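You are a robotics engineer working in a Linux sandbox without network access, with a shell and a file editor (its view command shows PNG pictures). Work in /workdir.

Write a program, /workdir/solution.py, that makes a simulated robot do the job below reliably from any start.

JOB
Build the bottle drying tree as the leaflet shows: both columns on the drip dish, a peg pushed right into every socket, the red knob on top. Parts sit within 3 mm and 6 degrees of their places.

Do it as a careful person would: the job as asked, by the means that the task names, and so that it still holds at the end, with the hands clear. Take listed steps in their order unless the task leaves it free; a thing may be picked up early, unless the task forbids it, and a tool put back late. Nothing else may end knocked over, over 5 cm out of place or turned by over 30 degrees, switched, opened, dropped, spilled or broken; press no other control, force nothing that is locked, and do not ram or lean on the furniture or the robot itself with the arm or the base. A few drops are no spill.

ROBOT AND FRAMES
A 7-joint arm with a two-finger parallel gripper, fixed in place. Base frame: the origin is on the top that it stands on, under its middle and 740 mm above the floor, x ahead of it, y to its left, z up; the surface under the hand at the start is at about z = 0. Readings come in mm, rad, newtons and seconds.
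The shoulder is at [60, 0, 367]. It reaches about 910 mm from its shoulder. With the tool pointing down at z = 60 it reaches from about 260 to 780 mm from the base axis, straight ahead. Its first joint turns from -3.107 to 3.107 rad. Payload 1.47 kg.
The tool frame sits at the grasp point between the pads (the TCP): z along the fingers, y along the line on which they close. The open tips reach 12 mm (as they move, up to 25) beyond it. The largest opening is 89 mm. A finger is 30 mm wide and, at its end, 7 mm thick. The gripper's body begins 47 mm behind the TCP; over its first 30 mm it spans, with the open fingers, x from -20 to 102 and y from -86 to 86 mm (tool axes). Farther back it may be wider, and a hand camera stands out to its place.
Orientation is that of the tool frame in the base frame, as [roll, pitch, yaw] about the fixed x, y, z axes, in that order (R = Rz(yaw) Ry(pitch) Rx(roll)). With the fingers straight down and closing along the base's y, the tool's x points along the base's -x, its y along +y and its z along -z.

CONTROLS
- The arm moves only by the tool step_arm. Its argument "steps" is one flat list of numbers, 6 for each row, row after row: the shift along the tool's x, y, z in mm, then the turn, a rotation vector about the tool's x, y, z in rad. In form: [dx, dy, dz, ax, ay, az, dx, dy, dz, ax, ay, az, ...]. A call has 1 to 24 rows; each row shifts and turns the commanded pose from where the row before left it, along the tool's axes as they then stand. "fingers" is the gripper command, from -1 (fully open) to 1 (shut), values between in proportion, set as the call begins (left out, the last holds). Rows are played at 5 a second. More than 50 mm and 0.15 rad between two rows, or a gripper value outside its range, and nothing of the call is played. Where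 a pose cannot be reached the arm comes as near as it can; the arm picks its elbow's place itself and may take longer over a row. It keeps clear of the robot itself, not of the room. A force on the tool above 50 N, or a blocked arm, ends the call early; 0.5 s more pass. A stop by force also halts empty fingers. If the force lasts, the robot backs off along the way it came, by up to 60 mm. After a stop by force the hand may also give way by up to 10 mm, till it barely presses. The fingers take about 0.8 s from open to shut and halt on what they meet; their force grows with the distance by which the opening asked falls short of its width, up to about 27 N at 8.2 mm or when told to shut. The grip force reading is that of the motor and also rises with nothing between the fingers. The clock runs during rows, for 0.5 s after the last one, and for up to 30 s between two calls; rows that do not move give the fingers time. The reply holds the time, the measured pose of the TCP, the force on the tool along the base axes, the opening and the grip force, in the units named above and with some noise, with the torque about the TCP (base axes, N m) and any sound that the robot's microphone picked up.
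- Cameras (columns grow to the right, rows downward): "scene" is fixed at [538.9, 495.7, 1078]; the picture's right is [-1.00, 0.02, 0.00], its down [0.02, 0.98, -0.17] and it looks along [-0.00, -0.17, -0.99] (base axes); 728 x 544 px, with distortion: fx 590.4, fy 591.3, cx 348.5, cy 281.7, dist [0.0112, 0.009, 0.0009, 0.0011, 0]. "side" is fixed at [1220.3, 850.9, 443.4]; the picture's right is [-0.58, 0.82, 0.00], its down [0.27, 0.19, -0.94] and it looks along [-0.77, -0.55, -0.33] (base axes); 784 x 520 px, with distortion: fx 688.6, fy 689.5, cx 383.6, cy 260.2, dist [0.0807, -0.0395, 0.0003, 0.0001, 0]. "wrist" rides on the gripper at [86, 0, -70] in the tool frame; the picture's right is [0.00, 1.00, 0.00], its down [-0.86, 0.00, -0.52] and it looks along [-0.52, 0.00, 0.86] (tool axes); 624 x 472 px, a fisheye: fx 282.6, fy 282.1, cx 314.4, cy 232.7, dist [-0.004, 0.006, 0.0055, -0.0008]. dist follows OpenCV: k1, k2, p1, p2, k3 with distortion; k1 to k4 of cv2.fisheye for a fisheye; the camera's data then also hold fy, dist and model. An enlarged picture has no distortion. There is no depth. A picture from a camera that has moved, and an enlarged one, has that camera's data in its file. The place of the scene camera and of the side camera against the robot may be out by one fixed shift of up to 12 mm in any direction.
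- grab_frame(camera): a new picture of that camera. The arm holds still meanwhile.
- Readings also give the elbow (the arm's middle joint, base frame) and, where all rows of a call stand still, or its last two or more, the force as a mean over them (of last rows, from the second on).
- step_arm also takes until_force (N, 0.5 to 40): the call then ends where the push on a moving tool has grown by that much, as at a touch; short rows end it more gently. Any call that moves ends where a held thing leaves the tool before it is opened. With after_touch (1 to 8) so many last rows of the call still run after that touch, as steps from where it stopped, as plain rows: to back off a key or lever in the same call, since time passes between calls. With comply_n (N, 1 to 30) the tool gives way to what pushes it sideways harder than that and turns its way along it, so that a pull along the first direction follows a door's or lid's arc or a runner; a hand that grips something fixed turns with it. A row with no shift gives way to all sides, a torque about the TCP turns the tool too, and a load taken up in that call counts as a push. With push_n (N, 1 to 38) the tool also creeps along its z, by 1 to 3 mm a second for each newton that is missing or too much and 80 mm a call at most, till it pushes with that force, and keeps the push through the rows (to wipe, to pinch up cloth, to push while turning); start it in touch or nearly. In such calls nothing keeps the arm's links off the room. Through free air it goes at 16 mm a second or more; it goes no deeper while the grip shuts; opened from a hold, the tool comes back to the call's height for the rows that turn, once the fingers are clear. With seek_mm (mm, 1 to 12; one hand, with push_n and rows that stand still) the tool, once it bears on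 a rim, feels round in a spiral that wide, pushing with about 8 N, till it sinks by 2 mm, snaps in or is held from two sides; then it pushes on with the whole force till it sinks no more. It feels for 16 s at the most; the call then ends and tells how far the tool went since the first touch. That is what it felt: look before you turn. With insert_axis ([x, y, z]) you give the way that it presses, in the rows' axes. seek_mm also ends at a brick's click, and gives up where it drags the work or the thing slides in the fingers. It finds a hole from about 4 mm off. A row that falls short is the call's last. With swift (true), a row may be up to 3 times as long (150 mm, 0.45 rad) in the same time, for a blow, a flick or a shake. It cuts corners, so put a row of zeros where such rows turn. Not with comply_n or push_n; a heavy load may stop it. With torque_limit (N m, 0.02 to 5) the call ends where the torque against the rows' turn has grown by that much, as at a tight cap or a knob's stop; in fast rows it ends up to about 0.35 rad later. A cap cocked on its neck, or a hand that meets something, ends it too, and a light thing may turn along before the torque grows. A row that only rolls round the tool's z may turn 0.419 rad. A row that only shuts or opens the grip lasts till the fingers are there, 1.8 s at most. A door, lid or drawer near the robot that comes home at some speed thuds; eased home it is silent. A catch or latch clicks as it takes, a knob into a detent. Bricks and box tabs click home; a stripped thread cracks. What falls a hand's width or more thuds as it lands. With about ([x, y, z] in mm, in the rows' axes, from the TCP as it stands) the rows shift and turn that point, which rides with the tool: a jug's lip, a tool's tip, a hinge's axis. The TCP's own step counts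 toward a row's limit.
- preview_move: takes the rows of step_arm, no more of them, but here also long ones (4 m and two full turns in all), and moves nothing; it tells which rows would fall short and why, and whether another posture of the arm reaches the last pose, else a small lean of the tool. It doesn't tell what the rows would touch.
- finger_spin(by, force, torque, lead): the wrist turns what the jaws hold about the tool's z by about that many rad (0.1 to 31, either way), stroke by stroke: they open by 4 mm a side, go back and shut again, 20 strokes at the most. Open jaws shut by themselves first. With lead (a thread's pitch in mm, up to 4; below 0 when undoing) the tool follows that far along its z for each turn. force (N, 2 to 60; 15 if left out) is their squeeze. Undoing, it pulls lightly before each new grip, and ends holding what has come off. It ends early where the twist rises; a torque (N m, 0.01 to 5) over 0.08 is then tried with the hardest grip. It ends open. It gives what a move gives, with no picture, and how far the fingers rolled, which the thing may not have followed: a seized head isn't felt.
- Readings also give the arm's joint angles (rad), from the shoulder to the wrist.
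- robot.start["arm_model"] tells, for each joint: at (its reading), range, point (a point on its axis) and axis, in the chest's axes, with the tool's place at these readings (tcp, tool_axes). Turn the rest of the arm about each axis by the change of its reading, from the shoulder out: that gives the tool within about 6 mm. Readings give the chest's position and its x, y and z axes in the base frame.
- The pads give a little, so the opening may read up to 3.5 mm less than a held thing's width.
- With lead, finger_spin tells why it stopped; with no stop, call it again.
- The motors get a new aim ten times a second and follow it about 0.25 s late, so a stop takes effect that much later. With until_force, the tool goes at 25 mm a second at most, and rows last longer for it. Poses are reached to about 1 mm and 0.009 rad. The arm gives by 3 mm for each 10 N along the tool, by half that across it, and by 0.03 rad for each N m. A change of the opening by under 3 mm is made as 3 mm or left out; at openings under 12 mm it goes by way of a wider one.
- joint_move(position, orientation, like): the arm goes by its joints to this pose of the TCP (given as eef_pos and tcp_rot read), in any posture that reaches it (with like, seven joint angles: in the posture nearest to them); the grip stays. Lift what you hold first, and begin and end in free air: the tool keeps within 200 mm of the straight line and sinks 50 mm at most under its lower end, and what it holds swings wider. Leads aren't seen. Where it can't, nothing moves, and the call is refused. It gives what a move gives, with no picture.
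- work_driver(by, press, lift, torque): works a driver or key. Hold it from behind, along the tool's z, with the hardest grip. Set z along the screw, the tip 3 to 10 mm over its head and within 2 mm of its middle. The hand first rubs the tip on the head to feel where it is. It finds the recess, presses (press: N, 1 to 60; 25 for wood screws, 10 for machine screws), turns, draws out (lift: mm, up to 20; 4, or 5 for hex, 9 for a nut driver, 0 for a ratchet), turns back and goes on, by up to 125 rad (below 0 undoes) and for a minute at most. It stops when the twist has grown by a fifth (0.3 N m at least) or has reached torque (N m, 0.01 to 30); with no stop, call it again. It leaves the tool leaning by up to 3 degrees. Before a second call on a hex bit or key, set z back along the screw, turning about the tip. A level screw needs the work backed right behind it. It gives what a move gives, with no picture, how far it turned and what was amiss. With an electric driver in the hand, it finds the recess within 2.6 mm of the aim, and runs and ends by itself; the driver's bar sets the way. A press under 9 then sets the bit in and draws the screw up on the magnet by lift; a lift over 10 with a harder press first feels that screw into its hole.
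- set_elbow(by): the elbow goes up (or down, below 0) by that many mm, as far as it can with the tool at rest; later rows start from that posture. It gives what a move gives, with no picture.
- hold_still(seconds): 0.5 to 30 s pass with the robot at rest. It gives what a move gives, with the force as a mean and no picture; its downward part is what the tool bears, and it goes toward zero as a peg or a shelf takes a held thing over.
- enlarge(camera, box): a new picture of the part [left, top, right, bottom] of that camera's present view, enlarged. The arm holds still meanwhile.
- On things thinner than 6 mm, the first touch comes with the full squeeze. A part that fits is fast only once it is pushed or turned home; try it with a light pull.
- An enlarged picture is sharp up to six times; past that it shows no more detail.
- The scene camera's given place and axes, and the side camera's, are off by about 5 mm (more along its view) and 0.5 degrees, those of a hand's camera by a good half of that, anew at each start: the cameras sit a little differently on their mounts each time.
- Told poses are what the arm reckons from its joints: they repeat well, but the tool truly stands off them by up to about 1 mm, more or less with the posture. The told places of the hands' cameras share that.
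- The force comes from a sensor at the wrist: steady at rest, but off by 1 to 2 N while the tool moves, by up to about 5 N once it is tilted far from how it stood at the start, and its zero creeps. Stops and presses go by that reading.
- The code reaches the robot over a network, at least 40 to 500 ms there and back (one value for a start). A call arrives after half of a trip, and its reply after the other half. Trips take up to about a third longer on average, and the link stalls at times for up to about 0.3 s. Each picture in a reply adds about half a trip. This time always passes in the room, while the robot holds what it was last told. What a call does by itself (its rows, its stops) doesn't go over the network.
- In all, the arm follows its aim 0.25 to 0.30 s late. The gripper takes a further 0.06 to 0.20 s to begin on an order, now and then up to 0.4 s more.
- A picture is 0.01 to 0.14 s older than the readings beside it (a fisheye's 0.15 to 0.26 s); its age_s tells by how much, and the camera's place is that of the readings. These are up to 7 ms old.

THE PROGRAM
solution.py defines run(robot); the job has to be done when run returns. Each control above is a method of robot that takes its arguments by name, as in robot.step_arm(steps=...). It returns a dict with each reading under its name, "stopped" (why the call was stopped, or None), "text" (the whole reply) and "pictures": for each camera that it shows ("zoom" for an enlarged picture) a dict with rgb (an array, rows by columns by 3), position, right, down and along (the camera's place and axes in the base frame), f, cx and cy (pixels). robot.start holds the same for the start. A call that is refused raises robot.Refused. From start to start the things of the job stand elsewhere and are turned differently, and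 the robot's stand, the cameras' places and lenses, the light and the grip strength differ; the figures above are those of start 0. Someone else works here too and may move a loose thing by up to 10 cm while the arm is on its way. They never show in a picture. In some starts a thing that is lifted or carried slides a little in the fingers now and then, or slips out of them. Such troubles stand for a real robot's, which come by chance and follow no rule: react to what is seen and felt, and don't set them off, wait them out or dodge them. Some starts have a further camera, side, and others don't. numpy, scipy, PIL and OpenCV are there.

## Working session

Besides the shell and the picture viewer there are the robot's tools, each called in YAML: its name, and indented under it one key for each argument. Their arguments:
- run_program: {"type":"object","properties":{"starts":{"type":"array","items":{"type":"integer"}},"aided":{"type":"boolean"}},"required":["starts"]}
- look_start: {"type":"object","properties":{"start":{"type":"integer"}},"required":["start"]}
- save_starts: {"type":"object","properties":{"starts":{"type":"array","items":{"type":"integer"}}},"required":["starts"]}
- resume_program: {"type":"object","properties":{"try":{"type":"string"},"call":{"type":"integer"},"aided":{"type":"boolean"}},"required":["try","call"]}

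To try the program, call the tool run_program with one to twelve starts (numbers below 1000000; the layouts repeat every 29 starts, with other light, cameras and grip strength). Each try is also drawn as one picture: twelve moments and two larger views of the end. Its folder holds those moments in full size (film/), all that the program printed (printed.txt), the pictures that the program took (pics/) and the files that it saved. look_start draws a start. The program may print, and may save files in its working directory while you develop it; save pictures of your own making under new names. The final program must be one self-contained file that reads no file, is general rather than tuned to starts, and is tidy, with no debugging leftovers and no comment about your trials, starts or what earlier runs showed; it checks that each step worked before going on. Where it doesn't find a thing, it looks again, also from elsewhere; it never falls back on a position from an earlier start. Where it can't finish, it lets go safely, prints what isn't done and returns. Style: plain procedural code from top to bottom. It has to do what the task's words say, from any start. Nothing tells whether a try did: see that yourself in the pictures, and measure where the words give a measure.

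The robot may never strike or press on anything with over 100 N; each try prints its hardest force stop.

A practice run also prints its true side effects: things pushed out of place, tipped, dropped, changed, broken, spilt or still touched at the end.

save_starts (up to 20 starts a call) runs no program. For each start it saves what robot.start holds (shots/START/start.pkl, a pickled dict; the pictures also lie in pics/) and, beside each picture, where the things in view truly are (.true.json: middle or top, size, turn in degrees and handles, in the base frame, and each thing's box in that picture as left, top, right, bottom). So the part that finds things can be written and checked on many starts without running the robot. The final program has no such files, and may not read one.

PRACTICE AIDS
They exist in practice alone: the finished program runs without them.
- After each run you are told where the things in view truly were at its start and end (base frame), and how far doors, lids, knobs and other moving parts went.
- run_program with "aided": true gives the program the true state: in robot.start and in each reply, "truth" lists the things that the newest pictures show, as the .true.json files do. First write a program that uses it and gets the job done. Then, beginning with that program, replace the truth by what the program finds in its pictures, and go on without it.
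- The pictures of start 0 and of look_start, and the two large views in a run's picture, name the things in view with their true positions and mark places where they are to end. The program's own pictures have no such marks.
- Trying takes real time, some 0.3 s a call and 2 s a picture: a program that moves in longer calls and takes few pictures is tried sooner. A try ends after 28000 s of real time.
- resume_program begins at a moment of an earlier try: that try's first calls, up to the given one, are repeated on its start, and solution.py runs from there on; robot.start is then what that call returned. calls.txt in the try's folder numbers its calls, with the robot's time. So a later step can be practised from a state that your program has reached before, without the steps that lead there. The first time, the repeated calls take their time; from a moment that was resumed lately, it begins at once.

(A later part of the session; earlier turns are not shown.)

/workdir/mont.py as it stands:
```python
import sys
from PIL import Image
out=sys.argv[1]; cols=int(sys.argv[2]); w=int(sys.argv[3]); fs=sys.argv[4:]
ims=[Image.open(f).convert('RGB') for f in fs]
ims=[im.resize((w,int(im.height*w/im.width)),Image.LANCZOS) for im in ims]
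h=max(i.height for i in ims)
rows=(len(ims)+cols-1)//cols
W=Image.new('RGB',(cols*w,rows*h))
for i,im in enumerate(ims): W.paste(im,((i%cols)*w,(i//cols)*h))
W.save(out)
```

```bash
cd /workdir; for s in 1 3 10; do echo == $s; grep -n -A14 "forced drop" runs/021_start$s/log.txt | tail -16 | cut -c1-170; tail -12 runs/021_start$s/log.txt | cut -c1-170; done; python3 mont.py pics/a.png 3 520 $(for s in 1 3 10; do ls runs/021_start$s/ov_*.jpg | tail -2 | head -1; done) $(for s in 1 3 10; do ls runs/021_start$s/ov_*.jpg | tail -1; done)
```

```text
== 1
--
236:[272|442] STOP forced drop step 10 [472.1 212.3 311.2] t0.5 h-179 y2.3
237-[274|445] TROUBLE the knob slipped out of the fingers
238-[277|448]   fit knob wrist 277 0.30 [511.6 212.4 231.9] t0.4 h164 y91.8 moved [ 0.3  0.1 -0.6] 0.4deg
239-[277|448]   fit knob wrist 277 0.14 [511.7 215.  247.8] t4.4 h81 y93.4 moved [ 0.4  2.8 -4.7] 4.9deg
240-[282|453]   fit knob wrist 282 0.24 [467.3 150.8  38.6] t90.3 h138 y-43.7 moved [-0.2  3.4 -2.5] 1.5deg
241-[282|453]   fit knob wrist 282 0.04 [419.6 175.   41.2] t90.0 h-20 y-25.6 moved [ 0.4 -0.1  0.2] 0.5deg
242-[282|453]   fit knob wrist 282 0.05 [428.7 184.2  43.9] t89.9 h-50 y-48.5 moved [ 1.  -3.   2.8] 0.2deg
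243-[282|453]   fit knob wrist 282 0.16 [468.7 148.1  65.3] t106.2 h147 y-35.4 moved [-0.8 -1.7 16.9] 6.7deg
244-[282|453]   fit knob wrist 282 0.29 [462.9 168.   89.5] t142.1 h174 y-17.3 moved [-0.9  0.7 12.5] 8.1deg
245-[282|453]   fit knob wrist 282 0.21 [457.1 149.5  51.5] t65.3 h126 y126.4 moved [-5.  -1.  12.8] 5.3deg
246-[282|453]   fit knob wrist 282 0.26 [432.  170.1  43. ] t31.6 h-7 y0.2 moved [ 1.2 -0.7  8.3] 9.3deg
247-[282|453]   fit knob wrist 282 0.24 [447.4 177.   84.2] t151.6 h-52 y126.1 moved [ 6.8 -7.   7.2] 11.7deg
248-[282|453]   fit knob wrist 282 0.13 [418.5 175.2  30.7] t69.0 h-17 y-17.4 moved [ -2.4  -0.2 -10. ] 11.1deg
249-[285|456]   fit knob wrist 285 0.24 [515.8 170.2  45.2] t89.8 h-13 y-27.1 moved [-0.9 -4.8  4.1] 3.2deg
250-[285|456]   fit knob wrist 285 0.15 [568.5 160.8  44.3] t90.1 h172 y-28.2 moved [-1.3 -4.8  3.3] 1.7deg
[309|491]   offset peg [-0.3 -0.1  0.5] 2.2deg
[309|491]   fit peg wrist 309 0.77 [492.9 230.  173. ] t39.3 h136 y57.8 moved [-0.2  0.1  0.4] 1.4deg
[309|491]   offset peg [-0.1  0.1  0.4] 1.4deg
[309|491]   fit peg wrist 309 0.93 [494.1 193.9 172.6] t38.4 h-133 y-80.9 moved [-0.1 -0.   0.2] 0.3deg
[309|491]   offset peg [-0.  -0.1  0.2] 0.3deg
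[309|491]   fit peg wrist 309 0.85 [530.3 194.8 173.3] t40.2 h-43 y-24.0 moved [ 0.1 -0.2  0.8] 1.9deg
[309|491]   offset peg [-0.3 -0.1  0.8] 1.9deg
[309|491] ==== step 10 knob
[309|491] grip none knob [521.6 164.5  23.5] t15.1 h31 y36.0
[309|491] grip none knob [521.6 164.5  23.5] t15.1 h31 y36.0
[309|491] TROUBLE no grip on the knob will do
[310|495] end; cpu 65
== 3
78:[112|173] STOP forced drop step 5 [570.  374.6 227.4] t5.0 h91 y110.4
79-[114|176] TROUBLE the column slipped out of the fingers
80-[117|179]   fit column scene 117 0.36 [598.4 372.3  33.9] t68.6 h-84 y-13.9 moved [-6.9  0.3  5.2] 6.3deg
81-[117|179]   fit column scene 117 0.25 [598.3 367.4  64. ] t113.3 h-79 y31.3 moved [-0.5 -0.6  0.1] 1.3deg
82-[117|179]   fit column scene 117 0.20 [618.3 284.6  26.7] t65.6 h109 y175.9 moved [-2.9 -0.4 -2. ] 2.2deg
83-[117|179]   fit column scene 117 0.85 [595.9 375.   45.2] t71.8 h-83 y0.6 moved [-8.9  4.1 14.9] 13.4deg
84-[117|179]   fit column scene 117 0.29 [593.2 374.1  58.9] t100.6 h-77 y22.1 moved [ 2.7  2.4 -1. ] 7.1deg
85-[117|179]   fit column scene 117 0.27 [600.8 300.9  91.5] t134.6 h90 y-140.8 moved [ -0.2  -0.5 -13. ] 7.2deg
86-[117|179]   fit column scene 117 0.20 [615.8 293.7  17.4] t57.1 h108 y155.8 moved [ -2.    5.5 -10.1] 6.0deg
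87-[117|179]   fit column scene 117 0.25 [596.8 372.1  69.9] t115.2 h-79 y10.9 moved [-7.8  4.8 -6.8] 16.2deg
88-[117|179]   fit column scene 117 0.21 [594.8 344.3  14.9] t21.2 h-80 y-82.5 moved [-7.4 -0.8 -3.1] 8.0deg
89-[117|179] ==== check
90-[120|185]   fit dish wrist 120 0.99 [460.4 319.   -0. ] t0.0 h-15 y-0.6 moved [ 0.4 -0.1  0.1] 0.0deg
91-[120|185]   fit column wrist 120 0.80 [460.7 319.4  52.4] t0.2 h-5 y-0.8 moved [0.3 0.4 0.4] 0.2deg
92-[120|185]   offset column [0.3 0.4 0.4] 0.3deg
[126|192]   offset peg [-0.3  0.   0.7] 2.1deg
[126|192]   fit peg wrist 126 0.73 [460.9 344.8  82.9] t40.3 h89 y-53.6 moved [0.1 0.2 0.7] 2.0deg
[126|192]   offset peg [-0.2 -0.1  0.7] 2.0deg
[126|192]   fit peg wrist 126 0.85 [434.9 319.3  82.7] t38.4 h178 y51.9 moved [-0.1 -0.1  0.3] 0.7deg
[126|192]   offset peg [-0.1  0.1  0.4] 0.7deg
[126|192]   fit peg wrist 126 0.86 [460.1 293.5  82.7] t39.3 h-90 y-109.1 moved [-0.  -0.1  0.4] 1.2deg
[126|192]   offset peg [-0.2 -0.   0.4] 1.2deg
[126|192] ==== step 5 column
[126|192] grip none column [595.9 375.   45.2] t71.8 h-83 y0.6
[126|192] grip none column [595.9 375.   45.2] t71.8 h-83 y0.6
[126|192] TROUBLE no grip on the column will do
[127|195] end; cpu 18
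== 10
--
149:[235|357] STOP forced drop step 10 [335.4 223.9 204.4] t0.1 h146 y46.7
150-[237|360] TROUBLE the knob slipped out of the fingers
151-[240|361]   fit knob scene 240 0.60 [457.9 263.8  39.9] t90.5 h66 y-116.9 moved [-0.1  1.7 -1.4] 3.7deg
152-[240|361]   fit knob scene 240 0.19 [478.1 316.   39.8] t89.9 h-110 y-135.3 moved [ 1.4  2.2 -1.4] 0.4deg
153-[240|361]   fit knob scene 240 0.21 [469.3 291.1  22.9] t1.9 h-168 y50.1 moved [ 2.2  0.8 -0.4] 1.9deg
154-[240|361]   fit knob scene 240 0.24 [463.4 289.3  82.4] t160.3 h44 y-143.4 moved [ 3.  -0.1 -1.5] 2.8deg
155-[240|361]   fit knob scene 240 0.60 [457.5 263.5  40.3] t93.4 h66 y-131.3 moved [ 6.6 -2.5 -8.3] 13.2deg
156-[240|361]   fit knob scene 240 0.30 [461.  272.3  41.1] t44.5 h71 y72.3 moved [-0.9 -3.7  6.3] 4.5deg
157-[240|361]   fit knob scene 240 0.32 [476.5 292.7  34.4] t20.7 h-163 y-143.9 moved [ 2.2 -4.4  4.9] 6.5deg
158-[240|361]   fit knob scene 240 0.27 [467.9 300.6  88.5] t145.2 h-108 y71.7 moved [-3.8 -6.6 11.3] 5.2deg
159-[240|361]   fit knob scene 240 0.59 [458.5 265.1  38.3] t80.7 h67 y73.2 moved [-0.5  1.8 -2.6] 4.8deg
160-[240|361] ==== check
161-[243|366]   fit dish wrist 243 0.96 [507.  271.6   0.3] t0.0 h-11 y5.9 moved [ 1.5  0.7 -0. ] 0.0deg
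162-[243|366]   fit column wrist 243 0.77 [507.1 271.7  51.9] t0.3 h10 y5.9 moved [ 0.1  0.1 -0.4] 0.3deg
163-[243|366]   offset column [ 0.1  0.1 -0.4] 0.3deg
[249|373]   offset peg [-0.2  0.1  0.3] 1.4deg
[249|373]   fit peg wrist 249 0.93 [492.1 251.7 173.2] t38.2 h-127 y-63.0 moved [-0.1  0.   0.1] 0.3deg
[249|373]   offset peg [-0.  -0.1  0.1] 0.3deg
[249|373]   fit peg wrist 249 0.88 [527.9 256.3 173.6] t40.4 h-37 y-20.6 moved [-0.1 -0.1  0.6] 2.0deg
[249|373]   offset peg [-0.4 -0.1  0.5] 2.0deg
[249|373]   fit peg wrist 249 0.79 [523.2 292.1 173.4] t40.2 h52 y88.6 moved [-0.  -0.1  0.3] 1.9deg
[249|373]   offset peg [-0.3 -0.   0.2] 1.9deg
[249|373] ==== step 10 knob
[249|373] grip none knob [457.5 263.5  40.3] t93.4 h66 y-131.3
[249|373] grip none knob [457.5 263.5  40.3] t93.4 h66 y-131.3
[249|373] TROUBLE no grip on the knob will do
[250|376] end; cpu 25
```

View /workdir/pics/a.png

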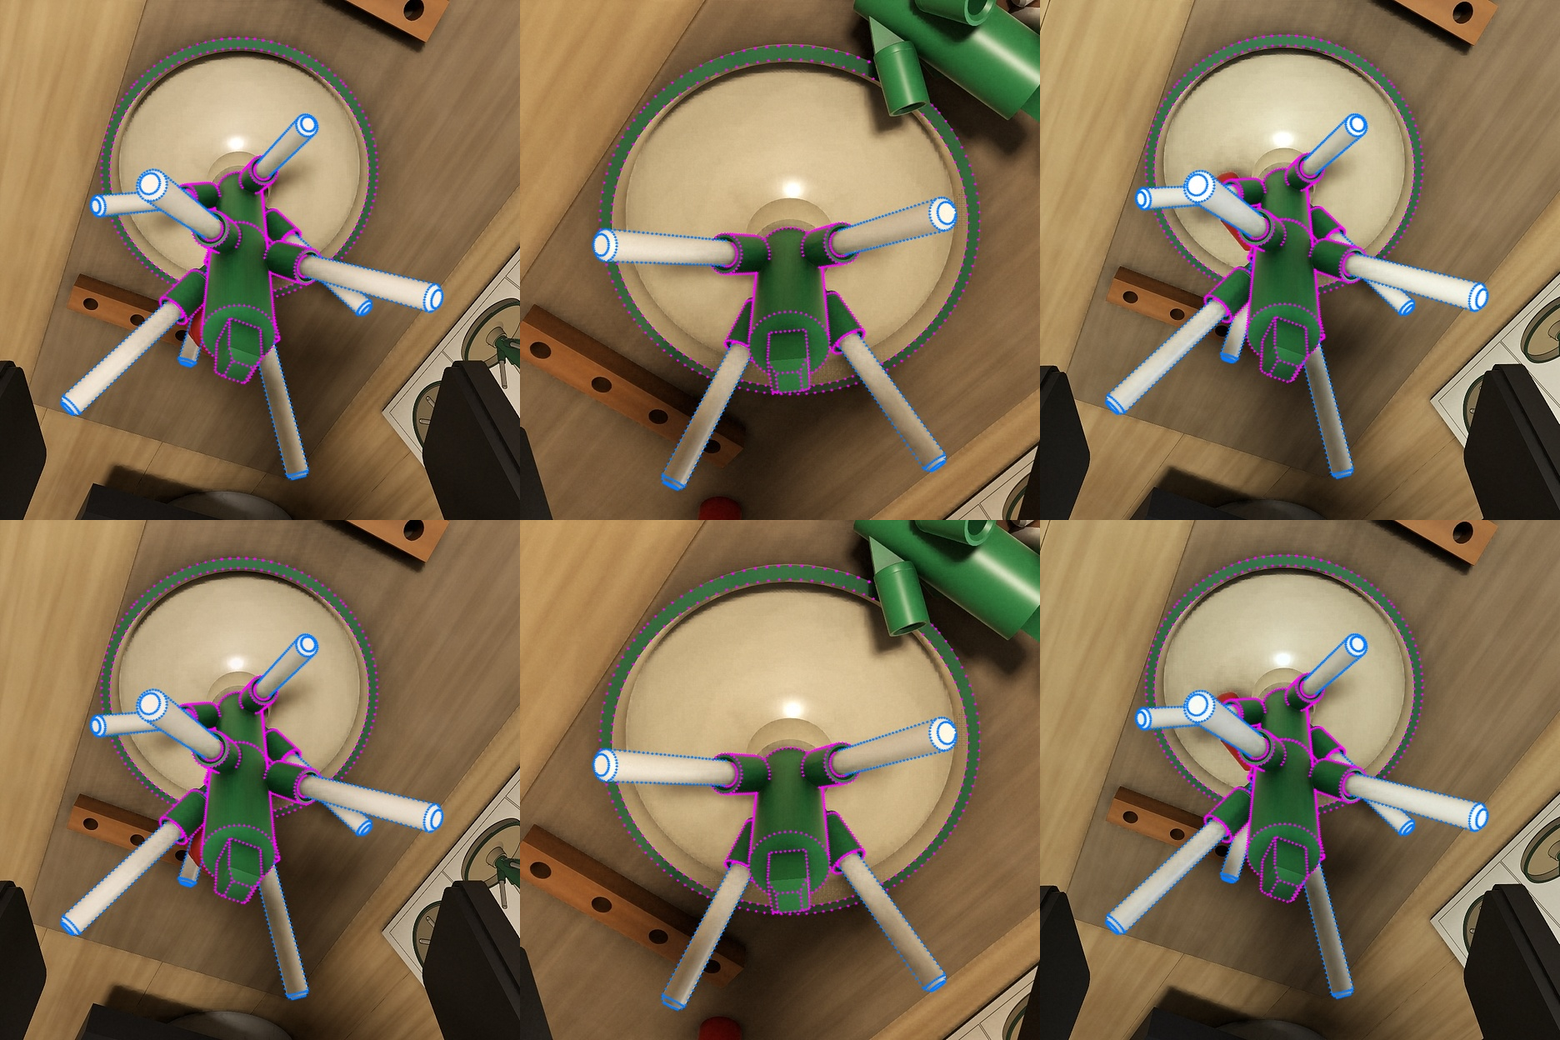

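```bash
cd /workdir; cat slips.py | head -30; for b in 013 014 015 016 017 018 019 020 021; do python3 slips.py $b 2>/dev/null | cut -c1-150; done; grep -H "not where it was" runs/0[12]*/log.txt | cut -c1-120 | head -30
```

```text
import re,glob,sys,numpy as np
for f in sorted(glob.glob('runs/*/log.txt')):
    if f[5:8]<sys.argv[1]: continue
    L=open(f).read().split('\n'); kind=None; out=[]; forced=False
    for i,l in enumerate(L):
        m=re.search(r'==== step (\d+) (\w+)',l)
        if m: kind=m[2]+m[1]
        m=re.search(r'slid \[(.*?)\] \[(.*?)\]',l)
        if m:
            v=np.array(m[1].split(),float); a=np.array(m[2].split(),float)
            if np.linalg.norm(v)>2.5: out.append(f'{kind} slid {v} {np.linalg.norm(a):.0f}d')
        if 'forced' in l: forced=True
        if 'left the tool' in l: out.append(f'{kind} LEFT')
        if 'not where it was' in l or 'did not get the' in l: out.append(f'{kind} MOVED')
    if out: print(f[5:-8],'; '.join(out))
015_start10 knob10 LEFT
015_start15 column0 slid [-0.5 -0.2  2.5] 2d
015_start2 column5 MOVED
015_start3 column5 MOVED
015_start6 column5 MOVED
015_start7 column5 MOVED
015_start9 column5 MOVED
017_start11 column0 slid [ 0.1 -0.1  6.6] 0d
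017_start13 knob10 slid [-0.5 -0.1  2.8] 1d
017_start18 column0 slid [ 0.2 -0.3  4.9] 0d; column5 MOVED
017_start24 peg1 slid [-2.5 -0.3  0.8] 1d; peg3 slid [-2.4  0.2  1.3] 0d; knob10 MOVED
017_start28 column0 slid [-4.4 -0.3 -0.3] 1d
018_start18 column5 slid [ 4.2  0.5 -1.9] 1d
018_start20 column5 slid [ 5.3  0.2 -2.6] 0d
018_start22 column0 LEFT
018_start27 column0 MOVED
018_start28 peg9 slid [ 1.9 -0.1 -2.7] 0d
019_start1 column5 LEFT; column5 LEFT
019_start11 column0 LEFT
019_start4 peg1 MOVED
019_start5 column5 slid [ 1.7  0.7 -1.8] 1d
020_start41 peg9 slid [ 0.7 -0.6 -2.6] 0d
021_start1 peg4 MOVED; peg4 MOVED; knob10 MOVED
021_start10 peg9 slid [ 0.7 -0.1 -2.4] 1d
021_start2 knob10 LEFT; knob10 slid [-18.6   0.4  37.7] 7d
015_start10 knob10 LEFT
015_start15 column0 slid [-0.5 -0.2  2.5] 2d
015_start2 column5 MOVED
015_start3 column5 MOVED
015_start6 column5 MOVED
015_start7 column5 MOVED
015_start9 column5 MOVED
017_start11 column0 slid [ 0.1 -0.1  6.6] 0d
017_start13 knob10 slid [-0.5 -0.1  2.8] 1d
017_start18 column0 slid [ 0.2 -0.3  4.9] 0d; column5 MOVED
017_start24 peg1 slid [-2.5 -0.3  0.8] 1d; peg3 slid [-2.4  0.2  1.3] 0d; knob10 MOVED
017_start28 column0 slid [-4.4 -0.3 -0.3] 1d
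018_start18 column5 slid [ 4.2  0.5 -1.9] 1d
018_start20 column5 slid [ 5.3  0.2 -2.6] 0d
018_start22 column0 LEFT
018_start27 column0 MOVED
018_start28 peg9 slid [ 1.9 -0.1 -2.7] 0d
019_start1 column5 LEFT; column5 LEFT
019_start11 column0 LEFT
019_start4 peg1 MOVED
019_start5 column5 slid [ 1.7  0.7 -1.8] 1d
020_start41 peg9 slid [ 0.7 -0.6 -2.6] 0d
021_start1 peg4 MOVED; peg4 MOVED; knob10 MOVED
021_start10 peg9 slid [ 0.7 -0.1 -2.4] 1d
021_start2 knob10 LEFT; knob10 slid [-18.6   0.4  37.7] 7d
015_start10 knob10 LEFT
015_start15 column0 slid [-0.5 -0.2  2.5] 2d
015_start2 column5 MOVED
015_start3 column5 MOVED
015_start6 column5 MOVED
015_start7 column5 MOVED
015_start9 column5 MOVED
017_start11 column0 slid [ 0.1 -0.1  6.6] 0d
017_start13 knob10 slid [-0.5 -0.1  2.8] 1d
017_start18 column0 slid [ 0.2 -0.3  4.9] 0d; column5 MOVED
017_start24 peg1 slid [-2.5 -0.3  0.8] 1d; peg3 slid [-2.4  0.2  1.3] 0d; knob10 MOVED
017_start28 column0 slid [-4.4 -0.3 -0.3] 1d
018_start18 column5 slid [ 4.2  0.5 -1.9] 1d
018_start20 column5 slid [ 5.3  0.2 -2.6] 0d
018_start22 column0 LEFT
018_start27 column0 MOVED
018_start28 peg9 slid [ 1.9 -0.1 -2.7] 0d
019_start1 column5 LEFT; column5 LEFT
019_start11 column0 LEFT
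019_start4 peg1 MOVED
019_start5 column5 slid [ 1.7  0.7 -1.8] 1d
020_start41 peg9 slid [ 0.7 -0.6 -2.6] 0d
021_start1 peg4 MOVED; peg4 MOVED; knob10 MOVED
021_start10 peg9 slid [ 0.7 -0.1 -2.4] 1d
021_start2 knob10 LEFT; knob10 slid [-18.6   0.4  37.7] 7d
017_start11 column0 slid [ 0.1 -0.1  6.6] 0d
017_start13 knob10 slid [-0.5 -0.1  2.8] 1d
017_start18 column0 slid [ 0.2 -0.3  4.9] 0d; column5 MOVED
017_start24 peg1 slid [-2.5 -0.3  0.8] 1d; peg3 slid [-2.4  0.2  1.3] 0d; knob10 MOVED
017_start28 column0 slid [-4.4 -0.3 -0.3] 1d
018_start18 column5 slid [ 4.2  0.5 -1.9] 1d
018_start20 column5 slid [ 5.3  0.2 -2.6] 0d
018_start22 column0 LEFT
018_start27 column0 MOVED
018_start28 peg9 slid [ 1.9 -0.1 -2.7] 0d
019_start1 column5 LEFT; column5 LEFT
019_start11 column0 LEFT
019_start4 peg1 MOVED
019_start5 column5 slid [ 1.7  0.7 -1.8] 1d
020_start41 peg9 slid [ 0.7 -0.6 -2.6] 0d
021_start1 peg4 MOVED; peg4 MOVED; knob10 MOVED
021_start10 peg9 slid [ 0.7 -0.1 -2.4] 1d
021_start2 knob10 LEFT; knob10 slid [-18.6   0.4  37.7] 7d
017_start11 column0 slid [ 0.1 -0.1  6.6] 0d
017_start13 knob10 slid [-0.5 -0.1  2.8] 1d
017_start18 column0 slid [ 0.2 -0.3  4.9] 0d; column5 MOVED
017_start24 peg1 slid [-2.5 -0.3  0.8] 1d; peg3 slid [-2.4  0.2  1.3] 0d; knob10 MOVED
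017_start28 column0 slid [-4.4 -0.3 -0.3] 1d
018_start18 column5 slid [ 4.2  0.5 -1.9] 1d
018_start20 column5 slid [ 5.3  0.2 -2.6] 0d
018_start22 column0 LEFT
018_start27 column0 MOVED
018_start28 peg9 slid [ 1.9 -0.1 -2.7] 0d
019_start1 column5 LEFT; column5 LEFT
019_start11 column0 LEFT
019_start4 peg1 MOVED
019_start5 column5 slid [ 1.7  0.7 -1.8] 1d
020_start41 peg9 slid [ 0.7 -0.6 -2.6] 0d
021_start1 peg4 MOVED; peg4 MOVED; knob10 MOVED
021_start10 peg9 slid [ 0.7 -0.1 -2.4] 1d
021_start2 knob10 LEFT; knob10 slid [-18.6   0.4  37.7] 7d
018_start18 column5 slid [ 4.2  0.5 -1.9] 1d
018_start20 column5 slid [ 5.3  0.2 -2.6] 0d
018_start22 column0 LEFT
018_start27 column0 MOVED
018_start28 peg9 slid [ 1.9 -0.1 -2.7] 0d
019_start1 column5 LEFT; column5 LEFT
019_start11 column0 LEFT
019_start4 peg1 MOVED
019_start5 column5 slid [ 1.7  0.7 -1.8] 1d
020_start41 peg9 slid [ 0.7 -0.6 -2.6] 0d
021_start1 peg4 MOVED; peg4 MOVED; knob10 MOVED
021_start10 peg9 slid [ 0.7 -0.1 -2.4] 1d
021_start2 knob10 LEFT; knob10 slid [-18.6   0.4  37.7] 7d
019_start1 column5 LEFT; column5 LEFT
019_start11 column0 LEFT
019_start4 peg1 MOVED
019_start5 column5 slid [ 1.7  0.7 -1.8] 1d
020_start41 peg9 slid [ 0.7 -0.6 -2.6] 0d
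021_start1 peg4 MOVED; peg4 MOVED; knob10 MOVED
021_start10 peg9 slid [ 0.7 -0.1 -2.4] 1d
021_start2 knob10 LEFT; knob10 slid [-18.6   0.4  37.7] 7d
020_start41 peg9 slid [ 0.7 -0.6 -2.6] 0d
021_start1 peg4 MOVED; peg4 MOVED; knob10 MOVED
021_start10 peg9 slid [ 0.7 -0.1 -2.4] 1d
021_start2 knob10 LEFT; knob10 slid [-18.6   0.4  37.7] 7d
021_start1 peg4 MOVED; peg4 MOVED; knob10 MOVED
021_start10 peg9 slid [ 0.7 -0.1 -2.4] 1d
021_start2 knob10 LEFT; knob10 slid [-18.6   0.4  37.7] 7d
runs/015_start2/log.txt:[116|179] TROUBLE the column is not where it was
runs/015_start7/log.txt:[110|192] TROUBLE the column is not where it was
runs/017_start18/log.txt:[115|181] TROUBLE the column is not where it was
runs/017_start24/log.txt:[204|333] TROUBLE the knob is not where it was
runs/019_start4/log.txt:[77|181] TROUBLE the peg is not where it was
runs/021_start1/log.txt:[116|177] TROUBLE the peg is not where it was
runs/021_start1/log.txt:[138|232] TROUBLE the peg is not where it was
runs/021_start1/log.txt:[292|470] TROUBLE the knob is not where it was
```

```bash
cd /workdir; grep -v "offset" runs/021_start2/log.txt | sed -n '/forced drop step 10/,$p' | grep -v "fit peg" | cut -c1-165 | head -70; echo; grep -v offset runs/021_start1/log.txt | grep -B4 -A22 "peg is not where" | cut -c1-150 | head -60
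```

```text
[250|374] STOP forced drop step 10 [264.5 202.6 168.4] t0.5 h-73 y28.3
[252|376] TROUBLE the knob slipped out of the fingers
[255|378]   fit knob scene 255 0.56 [130.5 331.7  29.1] t90.5 h-44 y139.2 moved [ 0.7  2.  -1.1] 3.8deg
[255|378]   fit knob scene 255 0.20 [176.5 292.4  30.1] t89.6 h142 y142.7 moved [ 2.8 -0.4 -0.1] 2.0deg
[255|378]   fit knob scene 255 0.17 [138.9 336.5  31.1] t90.0 h-68 y164.4 moved [-3.2 -1.1  0.8] 2.0deg
[255|378]   fit knob scene 255 0.39 [141.8 329.6  63.3] t131.4 h-53 y127.4 moved [-2.2  2.6 -2.9] 8.7deg
[255|378]   fit knob scene 255 0.35 [166.7 298.1  27.8] t47.4 h130 y125.2 moved [ 4. -2.  4.] 7.8deg
[255|378]   fit knob scene 255 0.46 [136.9 324.   23.4] t44.5 h-33 y-36.1 moved [-2.2  0.4 -0.5] 5.0deg
[255|378]   fit knob scene 255 0.30 [168.  302.4  64.3] t136.5 h141 y-35.0 moved [ 1.7 -2.3 -1.8] 4.0deg
[255|378]   fit knob scene 255 0.50 [130.4 331.4  29.1] t83.3 h-42 y-41.5 moved [ 0.7  3.  -0.8] 6.9deg
[255|378]   fit knob scene 255 0.58 [130.4 331.2  25.9] t91.0 h-44 y117.8 moved [ -5.6  -2.4 -11.7] 13.5deg
[255|378] ==== check
[258|382]   fit dish wrist 258 0.96 [471.7 228.8  -0.1] t0.0 h-64 y1.3 moved [ 0.7  0.6 -0.4] 0.0deg
[258|382]   fit column wrist 258 0.77 [471.7 228.8  51.8] t0.7 h-69 y2.6 moved [ 0.   0.1 -0.1] 0.7deg
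[258|382]   fit column wrist 258 0.79 [471.9 228.3 142.4] t0.4 h-80 y47.5 moved [-0.2  0.5  0.6] 0.5deg
[258|382] ==== step 10 knob
[258|382] grip knob loose [130.4 331.2  25.9] t91.0 h-44 y117.8 cost5.3 w36+22 h20 lean89 -> [603.2  64.3  29.8] t90.0 h-173 y-173.2 2.8s
[261|390]   fit knob wrist 261 0.78 [130.  329.6  30.9] t90.5 h-43 y89.4 moved [-0.3 -1.5  5. ] 1.2deg
[272|411]   fit knob wrist 272 0.69 [602.3  64.8  65.7] t89.6 h-173 y-84.3 moved [-0.1  0.1  0.8] 0.5deg
[272|411]   in hand: slid [-0.  -0.1 -0.9] [ 0.  -0.5 -0.2] 
[277|417]   push 7.0 left 1.3 lat [-1.3 -0.2] F [0.2 0.2 0. ]
[279|420] ==== step 10 knob
[279|420] grip knob loose [604.5  64.7  31.1] t90.0 h-173 y-83.0 cost1.7 w36+22 h25 lean39 -> goal 0.2s
[282|425]   fit knob wrist 282 0.67 [604.4  63.8  31.9] t90.6 h-173 y-80.8 moved [-0.1 -0.9  0.7] 0.6deg
[289|436] STOP step_arm stopped in row 3: the held thing left the tool; the commanded pose is now the measured one
[289|436] TROUBLE the knob shifted in the fingers
[289|436] ==== step 10 knob
[290|436]   fit knob wrist 290 0.16 [608.7  64.5  62.1] t88.8 h-173 y-87.2 moved [ 4.2  0.5 -3. ] 1.8deg
[290|436]   fit knob wrist 290 0.09 [602.   63.7  65.3] t89.6 h-173 y-84.2 moved [-2.4 -0.3  0.2] 0.9deg
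[290|436]   fit knob wrist 290 0.10 [601.   63.6  54.9] t87.9 h-173 y-90.7 moved [-3.5 -0.5 -0.3] 2.7deg
[290|436]   fit knob wrist 290 0.32 [624.4  66.9  71.3] t95.4 h-172 y-63.2 moved [10.1  1.6  6.1] 4.8deg
[290|436]   fit knob wrist 290 0.14 [613.7  65.2  51.3] t95.8 h-173 y-62.0 moved [9.3 1.2 6.2] 5.3deg
[290|436]   fit knob wrist 290 0.28 [624.1  66.6  62.5] t86.9 h-173 y-94.2 moved [-0.2  0.  -2.9] 3.7deg
[290|436]   fit knob wrist 290 0.47 [620.5  66.2  31.2] t94.5 h-173 y-66.5 moved [16.   2.  -3.9] 3.9deg
[290|436]   fit knob wrist 290 0.10 [641.3  68.9  65.2] t93.7 h-173 y-69.3 moved [ 7.1  1.  -0.3] 3.1deg
[290|436]   fit knob wrist 290 0.53 [621.6  66.3  29.8] t98.0 h-172 y-55.4 moved [17.2  2.1  6.7] 7.5deg
[290|436]   fit knob wrist 290 0.14 [641.5  68.9  62.6] t92.0 h-173 y-75.2 moved [-4.6 -0.5 -2.9] 1.5deg
[290|436]   in hand: slid [-18.6   0.4  37.7] [ 0.2  7.4 -0.7] 
[291|438] TROUBLE the knob slipped out of the fingers
[294|442]   fit knob scene 294 0.66 [619.1  64.9  30. ] t90.8 h-171 y3.5 moved [-0.1 -0.4  0.1] 1.7deg
[294|442]   fit knob scene 294 0.21 [561.7  52.9  28.8] t90.3 h14 y-167.4 moved [-2.5 -2.7 -1. ] 4.2deg
[294|442]   fit knob scene 294 0.17 [564.   70.3  28.8] t89.9 h-22 y-24.4 moved [-2.   0.4 -1. ] 1.5deg
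[294|442]   fit knob scene 294 0.49 [604.5  75.6  60.3] t131.9 h-150 y35.8 moved [ 3.7 -0.6 -5.4] 9.0deg
[294|442]   fit knob scene 294 0.38 [570.3  57.1  22.6] t43.1 h27 y34.7 moved [-4.1  1.4 -0.9] 6.8deg
[294|442]   fit knob scene 294 0.53 [621.1  67.4  35.2] t100.3 h-167 y14.0 moved [ 3.  -2.8 -2. ] 5.3deg
[294|442]   fit knob scene 294 0.60 [616.7  65.7  32.1] t76.9 h-177 y170.8 moved [4.3 0.8 4.6] 17.3deg
[294|442]   fit knob scene 294 0.32 [565.4  64.4  53.3] t122.8 h-1 y177.8 moved [-0.9 -0.  -0.2] 3.1deg
[294|442]   fit knob scene 294 0.34 [561.8  52.1  27. ] t78.0 h20 y17.4 moved [-1.8 -1.5 -2.6] 2.6deg
[294|442] ==== check
[297|447]   fit dish wrist 297 0.96 [471.4 227.3   0.1] t0.1 h-58 y1.3 moved [-0.3 -1.5  0.1] 0.0deg
[297|447]   fit column wrist 297 0.71 [471.4 227.3  51.8] t0.5 h-53 y2.3 moved [-0.1  0.  -0.2] 0.5deg
[297|447]   fit column wrist 297 0.80 [471.8 227.2 143. ] t0.2 h-38 y47.2 moved [-0.   0.6  1.2] 0.5deg
[297|447] ==== step 10 knob
[297|447] grip knob loose [619.1  64.9  30. ] t90.8 h-171 y3.5 cost1.8 w36+22 h25 lean39 -> goal 0.2s
[301|455]   fit knob wrist 301 0.70 [619.3  65.8  31.1] t90.6 h-171 y-13.4 moved [0.2 0.8 1.1] 0.5deg
[312|475]   fit knob wrist 312 0.48 [472.9 225.7 291.5] t0.5 h-150 y122.5 moved [ 0.5 -0.9  0.6] 0.4deg
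[312|475]   fit knob wrist 312 0.47 [472.9 225.7 291.5] t0.5 h-154 y122.5 moved [ 0.5 -0.9  0.6] 0.4deg
[312|475]   fit knob wrist 312 0.25 [471.6 227.6 285.1] t5.3 h-58 y122.4 moved [-0.9  1.   4.2] 5.2deg
[312|475]   fit knob wrist 312 0.25 [471.6 227.6 285.1] t5.4 h-58 y122.4 moved [-0.8  1.   4.2] 5.2deg
[312|475]   fit knob wrist 312 0.22 [471.4 228.1 268.8] t4.5 h-58 y122.4 moved [-1.2  1.5 -2.1] 4.3deg
[312|475]   fit knob wrist 312 0.23 [471.3 228.2 268.8] t4.5 h-59 y122.4 moved [-1.2  1.5 -2.1] 4.4deg
[312|475]   fit knob wrist 312 0.29 [472.  227.2 262. ] t6.0 h-58 y122.4 moved [-0.6  0.5  1. ] 5.8deg
[312|475]   fit knob wrist 312 0.29 [472.  227.1 262. ] t5.9 h-58 y122.4 moved [-0.5  0.4  1. ] 5.8deg
[312|475]   fit knob wrist 312 0.15 [476.5 221.5 245.9] t1.5 h141 y122.4 moved [ 3.9 -5.2 -3. ] 1.6deg
[312|475]   fit knob wrist 312 0.15 [476.4 221.6 246. ] t1.4 h142 y122.4 moved [ 3.9 -5.2 -3. ] 1.5deg
[312|475]   in hand: slid [ 0.3  0.2 -1.1] [ 0.2  0.2 -0.4] 
[312|475]   fit column wrist 312 0.81 [472.1 227.3 142.2] t0.4 h-146 y47.0 moved [ 0.3  0.1 -0.7] 0.5deg
[345|526]   push 7.0 left 0.2 lat [0.5 0.5] F [ 0.2 -0.7  0.8]
[346|526]   fit column wrist 346 0.70 [471.9 228.1  52. ] t0.5 h-95 y2.1 moved [0.5 0.8 0.2] 0.4deg
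[346|526]   fit column wrist 346 0.77 [472.2 227.1 142.5] t0.6 h-172 y47.4 moved [ 0.1 -0.2  0.2] 0.4deg

[113|172]   fit peg wrist 113 1.00 [536.1 212.6  83.3] t39.7 h1 y21.1 moved [-0.2 -0.   0.2] 1.8deg
[113|172] ==== step 4 peg
[113|172] grip peg racked [343.6 287.9  12. ] t0.0 h-114 y1.7 cost0.2 w12+22 h82 lean0 -> goal 0.4s
[116|177]   fit peg wrist 116 0.07 [344.2 286.6  12.5] t1.3 h144 y1.7 moved [ 0.6 -1.3  0.5] 1.3deg
[116|177] TROUBLE the peg is not where it was
[119|180]   fit peg wrist 119 0.58 [343.  288.8  11.9] t7.1 h-27 y1.5 moved [-0.3  0.5 -0.4] 7.1deg
[119|180]   fit peg wrist 119 0.49 [345.1 287.7  30.8] t7.1 h-28 y1.6 moved [ 1.7 -0.6 -1.5] 7.1deg
[121|181]   fit peg wrist 121 0.08 [344.8 243.    7.4] t4.7 h21 y1.3 moved [ 0.1  0.7 -4.9] 4.7deg
[121|181]   fit peg wrist 121 0.03 [345.  242.3  31.8] t0.7 h-17 y1.7 moved [ 0.3 -0.  -0.6] 0.7deg
[123|183]   fit peg wrist 123 0.48 [343.5 288.4  12.2] t1.7 h30 y1.7 moved [ 0.2  0.1 -0.2] 1.8deg
[123|183]   fit peg wrist 123 0.55 [344.1 288.7  32.8] t2.0 h27 y1.7 moved [0.8 0.4 0.5] 2.0deg
[123|183]   fit peg wrist 123 0.31 [344.5 242.6  11.7] t2.8 h126 y1.7 moved [-0.2  0.3 -0.6] 2.8deg
[123|183]   fit peg wrist 123 0.34 [344.3 243.8  31.2] t3.4 h106 y1.7 moved [-0.4  1.4 -1.1] 3.4deg
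[123|183]   fit peg wrist 123 0.29 [346.2 195.9  16.5] t4.0 h-126 y1.3 moved [ 0.1 -0.4  4.1] 4.0deg
[123|183]   fit peg wrist 123 0.28 [345.8 196.4  32. ] t1.7 h-159 y1.6 moved [-0.2 -0.  -0.3] 1.7deg
[123|183]   fit peg wrist 123 0.16 [347.5 150.8   8.2] t3.5 h83 y1.8 moved [ 0.1  0.4 -4.1] 3.5deg
[123|183]   fit peg wrist 123 0.11 [347.6 150.5  32.1] t0.5 h15 y1.7 moved [ 0.2  0.1 -0.2] 0.5deg
[125|190]   fit peg wrist 125 0.37 [568.9 323.6  19.4] t91.0 h1 y-179.3 moved [-8.1  3.7  1.1] 1.8deg
[125|190]   fit peg wrist 125 0.36 [574.2 323.7  17.8] t79.0 h2 y-0.1 moved [-4.1  2.9  0.1] 2.1deg
[125|190]   fit peg wrist 125 0.35 [574.5 324.5  38.8] t102.2 h1 y-180.0 moved [-3.8  3.7  0.3] 1.0deg
[125|190]   fit peg wrist 125 0.40 [579.3 323.8  16.7] t65.8 h2 y-0.0 moved [-2.9  2.1 -0.2] 2.4deg
[125|190]   fit peg wrist 125 0.30 [577.9 325.4  59.6] t114.7 h0 y180.0 moved [-4.3  3.8  0.5] 0.5deg
[125|190]   fit peg wrist 125 0.39 [589.7 324.   14.6] t41.0 h4 y0.1 moved [-2.6  1.3 -0.5] 4.9deg
[125|190]   fit peg wrist 125 0.30 [586.9 326.7  87.2] t134.5 h-1 y-180.0 moved [-5.4  4.   1.4] 0.7deg
[125|190]   fit peg wrist 125 0.00 [407.5 344.6   6.6] t89.6 h6 y6.0 moved [-1.3  0.6  0.3] 0.4deg
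[125|190]   fit peg wrist 125 0.00 [417.2 344.1   6.1] t78.2 h6 y6.0 moved [0.3 0.3 0.3] 0.3deg
[125|190]   fit peg wrist 125 0.00 [415.9 344.3  26.9] t101.7 h6 y-174.0 moved [-0.9  0.5  0.4] 0.4deg
--
[135|226] ==== step 4 peg
[135|226] grip none peg [359.  243.4  90.1] t137.3 h107 y-77.9
[135|226] grip peg loose [339.  308.2  16.6] t42.7 h-73 y-77.9 cost0.7 w12+22 h82 lean37 -> goal 0.4s
[138|232]   fit peg wrist 138 0.10 [330.5 315.1  17.5] t42.1 h-68 y-74.5 moved [-8.5  6.9  1. ] 4.1deg
[138|232] TROUBLE the peg is not where it was
[141|237]   fit peg wrist 141 0.71 [343.  288.6  16.9] t7.3 h-32 y-0.3 moved [-1.4  0.9  4.8] 7.6deg
[141|237]   fit peg wrist 141 0.50 [345.  288.   33.2] t7.4 h-40 y1.9 moved [0.6 0.3 1.2] 7.4deg
[141|237] ==== check
[143|240]   fit dish wrist 143 0.95 [510.7 212.6   0.1] t0.0 h-140 y1.7 moved [-1.   0.6  0. ] 0.0deg
[143|240]   fit column wrist 143 0.85 [510.9 212.8  52.5] t0.2 h-157 y-178.5 moved [0.2 0.1 0.4] 0.1deg
[143|240]   fit peg wrist 143 0.85 [485.2 212.   82.8] t38.5 h-179 y-63.8 moved [-0.1 -0.   0.2] 0.4deg
[143|240]   fit peg wrist 143 0.94 [511.5 187.1  83.1] t39.5 h-88 y-88.0 moved [-0.  -0.1  0.5] 1.3deg
[143|240]   fit peg wrist 143 0.76 [536.4 213.4  83.3] t39.6 h1 y21.1 moved [0.2 0.  0.6] 1.6deg
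[143|240] ==== step 4 peg
[143|240] grip peg racked [343.  288.6  16.9] t7.3 h-32 y-0.3 cost0.2 w12+22 h82 lean0 -> goal 0.4s
[146|245]   fit peg wrist 146 0.93 [342.6 289.7  13.7] t7.7 h-42 y-0.2 moved [-0.4  1.1 -3.2] 1.4deg
[155|260]   fit peg wrist 155 0.79 [509.1 272.5 126.3] t37.7 h92 y25.9 moved [-0.   0.1  0.2] 0.4deg
[155|260]   in hand: slid [-0.5  0.3 -0.2] [ 0.3  0.3 -0.1] 
[155|260]   fit column wrist 155 0.84 [510.5 213.3  52.3] t0.2 h-57 y-178.6 moved [-0.4  0.6 -0.3] 0.3deg
[158|265]   push 7.0 left 0.2 lat [-0.5  0.1] F [ 0.1 -0.8  0.8]
[161|268]   fit column wrist 161 0.81 [510.7 212.3  52.3] t0.2 h-47 y-178.5 moved [ 0.2 -1.   0. ] 0.1deg
[161|268]   fit peg wrist 161 0.94 [510.1 237.7  82.6] t39.5 h91 y25.4 moved [-0.   0.   0.2] 1.5deg
[161|268] ==== step 5 column
[161|268] grip column loose [773.  357.2  -1.9] t0.9 h24 y58.7 cost1.0 w36+22 h75 lean29 -> goal 0.2s
[165|273]   fit column wrist 165 0.95 [772.7 357.4   1.6] t0.2 h-153 y59.1 moved [-0.2  0.2  3.5] 1.2deg
[171|285]   fit column wrist 171 0.87 [509.5 211.9 200.2] t0.4 h-95 y46.5 moved [-0.7 -0.2  1.1] 0.3deg
[171|285]   in hand: slid [-0.   0.1 -1.2] [ 0.2 -0.1 -0.2] 
```

```bash
cd /workdir; for r in 015_start10 018_start22 019_start1 019_start11; do echo == $r; grep -v offset runs/$r/log.txt | grep -B3 -A3 "left the tool" | cut -c1-150; n=$(grep "left the tool" runs/$r/log.txt | head -1 | sed 's/^\[\([0-9]*\)|.*/\1/'); grep -E "^ *($((n-2))|$((n-1))|$n)\b" runs/$r/calls.txt | cut -c1-200; done; grep -l "left the tool" runs/*/printed.txt
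```

```text
== 015_start10
[210|333] ==== step 10 knob
[210|333] grip knob loose [257.4 178.8  12.1] t0.2 h-12 y20.2 cost0.6 w36 h23 lean9 -> goal 0.6s
[212|339]   fit knob wrist 212 0.93 [258.8 178.8  12.7] t0.3 h-76 y20.4 moved [ 1.4 -0.   0.6] 0.3deg
[220|352] STOP step_arm stopped in row 9: the held thing left the tool; the commanded pose is now the measured one
[220|352] TROUBLE the knob slipped out of the fingers
[223|355]   fit knob scene 223 0.59 [228.1 163.8  29.4] t89.9 h163 y175.5 moved [-1.1  2.1 -0.9] 3.3deg
[223|355]   fit knob scene 223 0.23 [171.2 184.9  30.7] t91.1 h-23 y156.7 moved [-4.2  3.6  0.4] 3.6deg
218 347.4 s step_arm
219 349.6 s step_arm
220 351.9 s step_arm
== 018_start22
[16|19] ==== step 0 column
[16|19] grip column loose [181.6 404.2  14.1] t0.6 h-33 y19.3 cost0.1 w16 h105 lean0 -> goal 0.8s
[19|26]   fit column wrist 19 0.90 [182.4 403.3  12.8] t0.1 h27 y19.6 moved [ 0.9 -0.9 -1.2] 0.6deg
[27|39] STOP step_arm stopped in row 4: the held thing left the tool; the commanded pose is now the measured one
[27|39] TROUBLE the column slipped out of the fingers
[30|40]   fit column scene 30 0.88 [184.4 412.   14. ] t0.6 h-33 y19.6 moved [1.6 1.5 1.9] 0.7deg
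[30|40]   fit column scene 30 0.19 [207.6 381.8  65.3] t113.5 h138 y-111.9 moved [-2.3 -0.6  1.1] 3.7deg
25 35.0 s step_arm
26 37.3 s step_arm
27 38.7 s step_arm
== 019_start1
[164|268] ==== step 5 column
[164|268] grip column loose [772.1 357.2  -1.9] t0.9 h24 y58.7 cost1.0 w36 h75 lean29 -> goal 0.4s
[168|273]   fit column wrist 168 0.95 [773.2 358.1   2.9] t0.1 h164 y59.0 moved [1.1 0.9 4.9] 1.0deg
[173|282] STOP step_arm stopped in row 3: the held thing left the tool; the commanded pose is now the measured one
[173|282] TROUBLE the column does not come free
[173|282] ==== step 5 column
[175|286]   fit column wrist 175 0.15 [519.6 215.1 207.8] t5.9 h-166 y49.6 moved [6.8 1.2 2.8] 5.4deg
--
[175|286] TROUBLE the column is not to be seen in the hand
[175|286] ==== step 5 column
[176|291]   carry strayed [0.8, 0.23, -0.08, 2.02, -0.3, 0.82, 1.34]
[177|293] STOP joint_move the held thing left the tool; the commanded pose is now the measured one
[177|293] TROUBLE the column slipped out of the fingers
[180|297]   fit column scene 180 0.73 [526.1 403.6  53. ] t113.2 h104 y-145.5 moved [ 2.   1.9 -0.6] 3.3deg
[180|297]   fit column scene 180 0.23 [518.8 400.5  18.6] t66.7 h92 y162.6 moved [ 1.1 -0.7  0.4] 4.3deg
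171 280.5 s step_arm
172 282.5 s step_arm
173 285.9 s step_arm
== 019_start11
[16|23] ==== step 0 column
[16|23] grip column loose [192.6 400.9  15.1] t0.2 h-67 y11.1 cost0.1 w16 h105 lean0 -> goal 0.9s
[19|35]   fit column wrist 19 0.87 [192.5 399.7  12.6] t0.2 h97 y10.9 moved [-0.1 -1.2 -2.6] 0.4deg
[27|53] STOP step_arm stopped in row 6: the held thing left the tool; the commanded pose is now the measured one
[27|53] TROUBLE the column slipped out of the fingers
[30|55]   fit column scene 30 0.79 [195.2 403.3  15.1] t0.2 h-67 y11.0 moved [0.7 2.  3.1] 1.0deg
[30|55]   fit column scene 30 0.20 [201.6 440.   63.7] t112.4 h-103 y8.1 moved [ 2.9 -0.7 -0.4] 2.8deg
25 48.1 s step_arm
26 50.7 s step_arm
27 53.0 s step_arm
runs/015_start10/printed.txt
runs/018_start22/printed.txt
runs/019_start1/printed.txt
runs/019_start11/printed.txt
runs/021_start2/printed.txt
```

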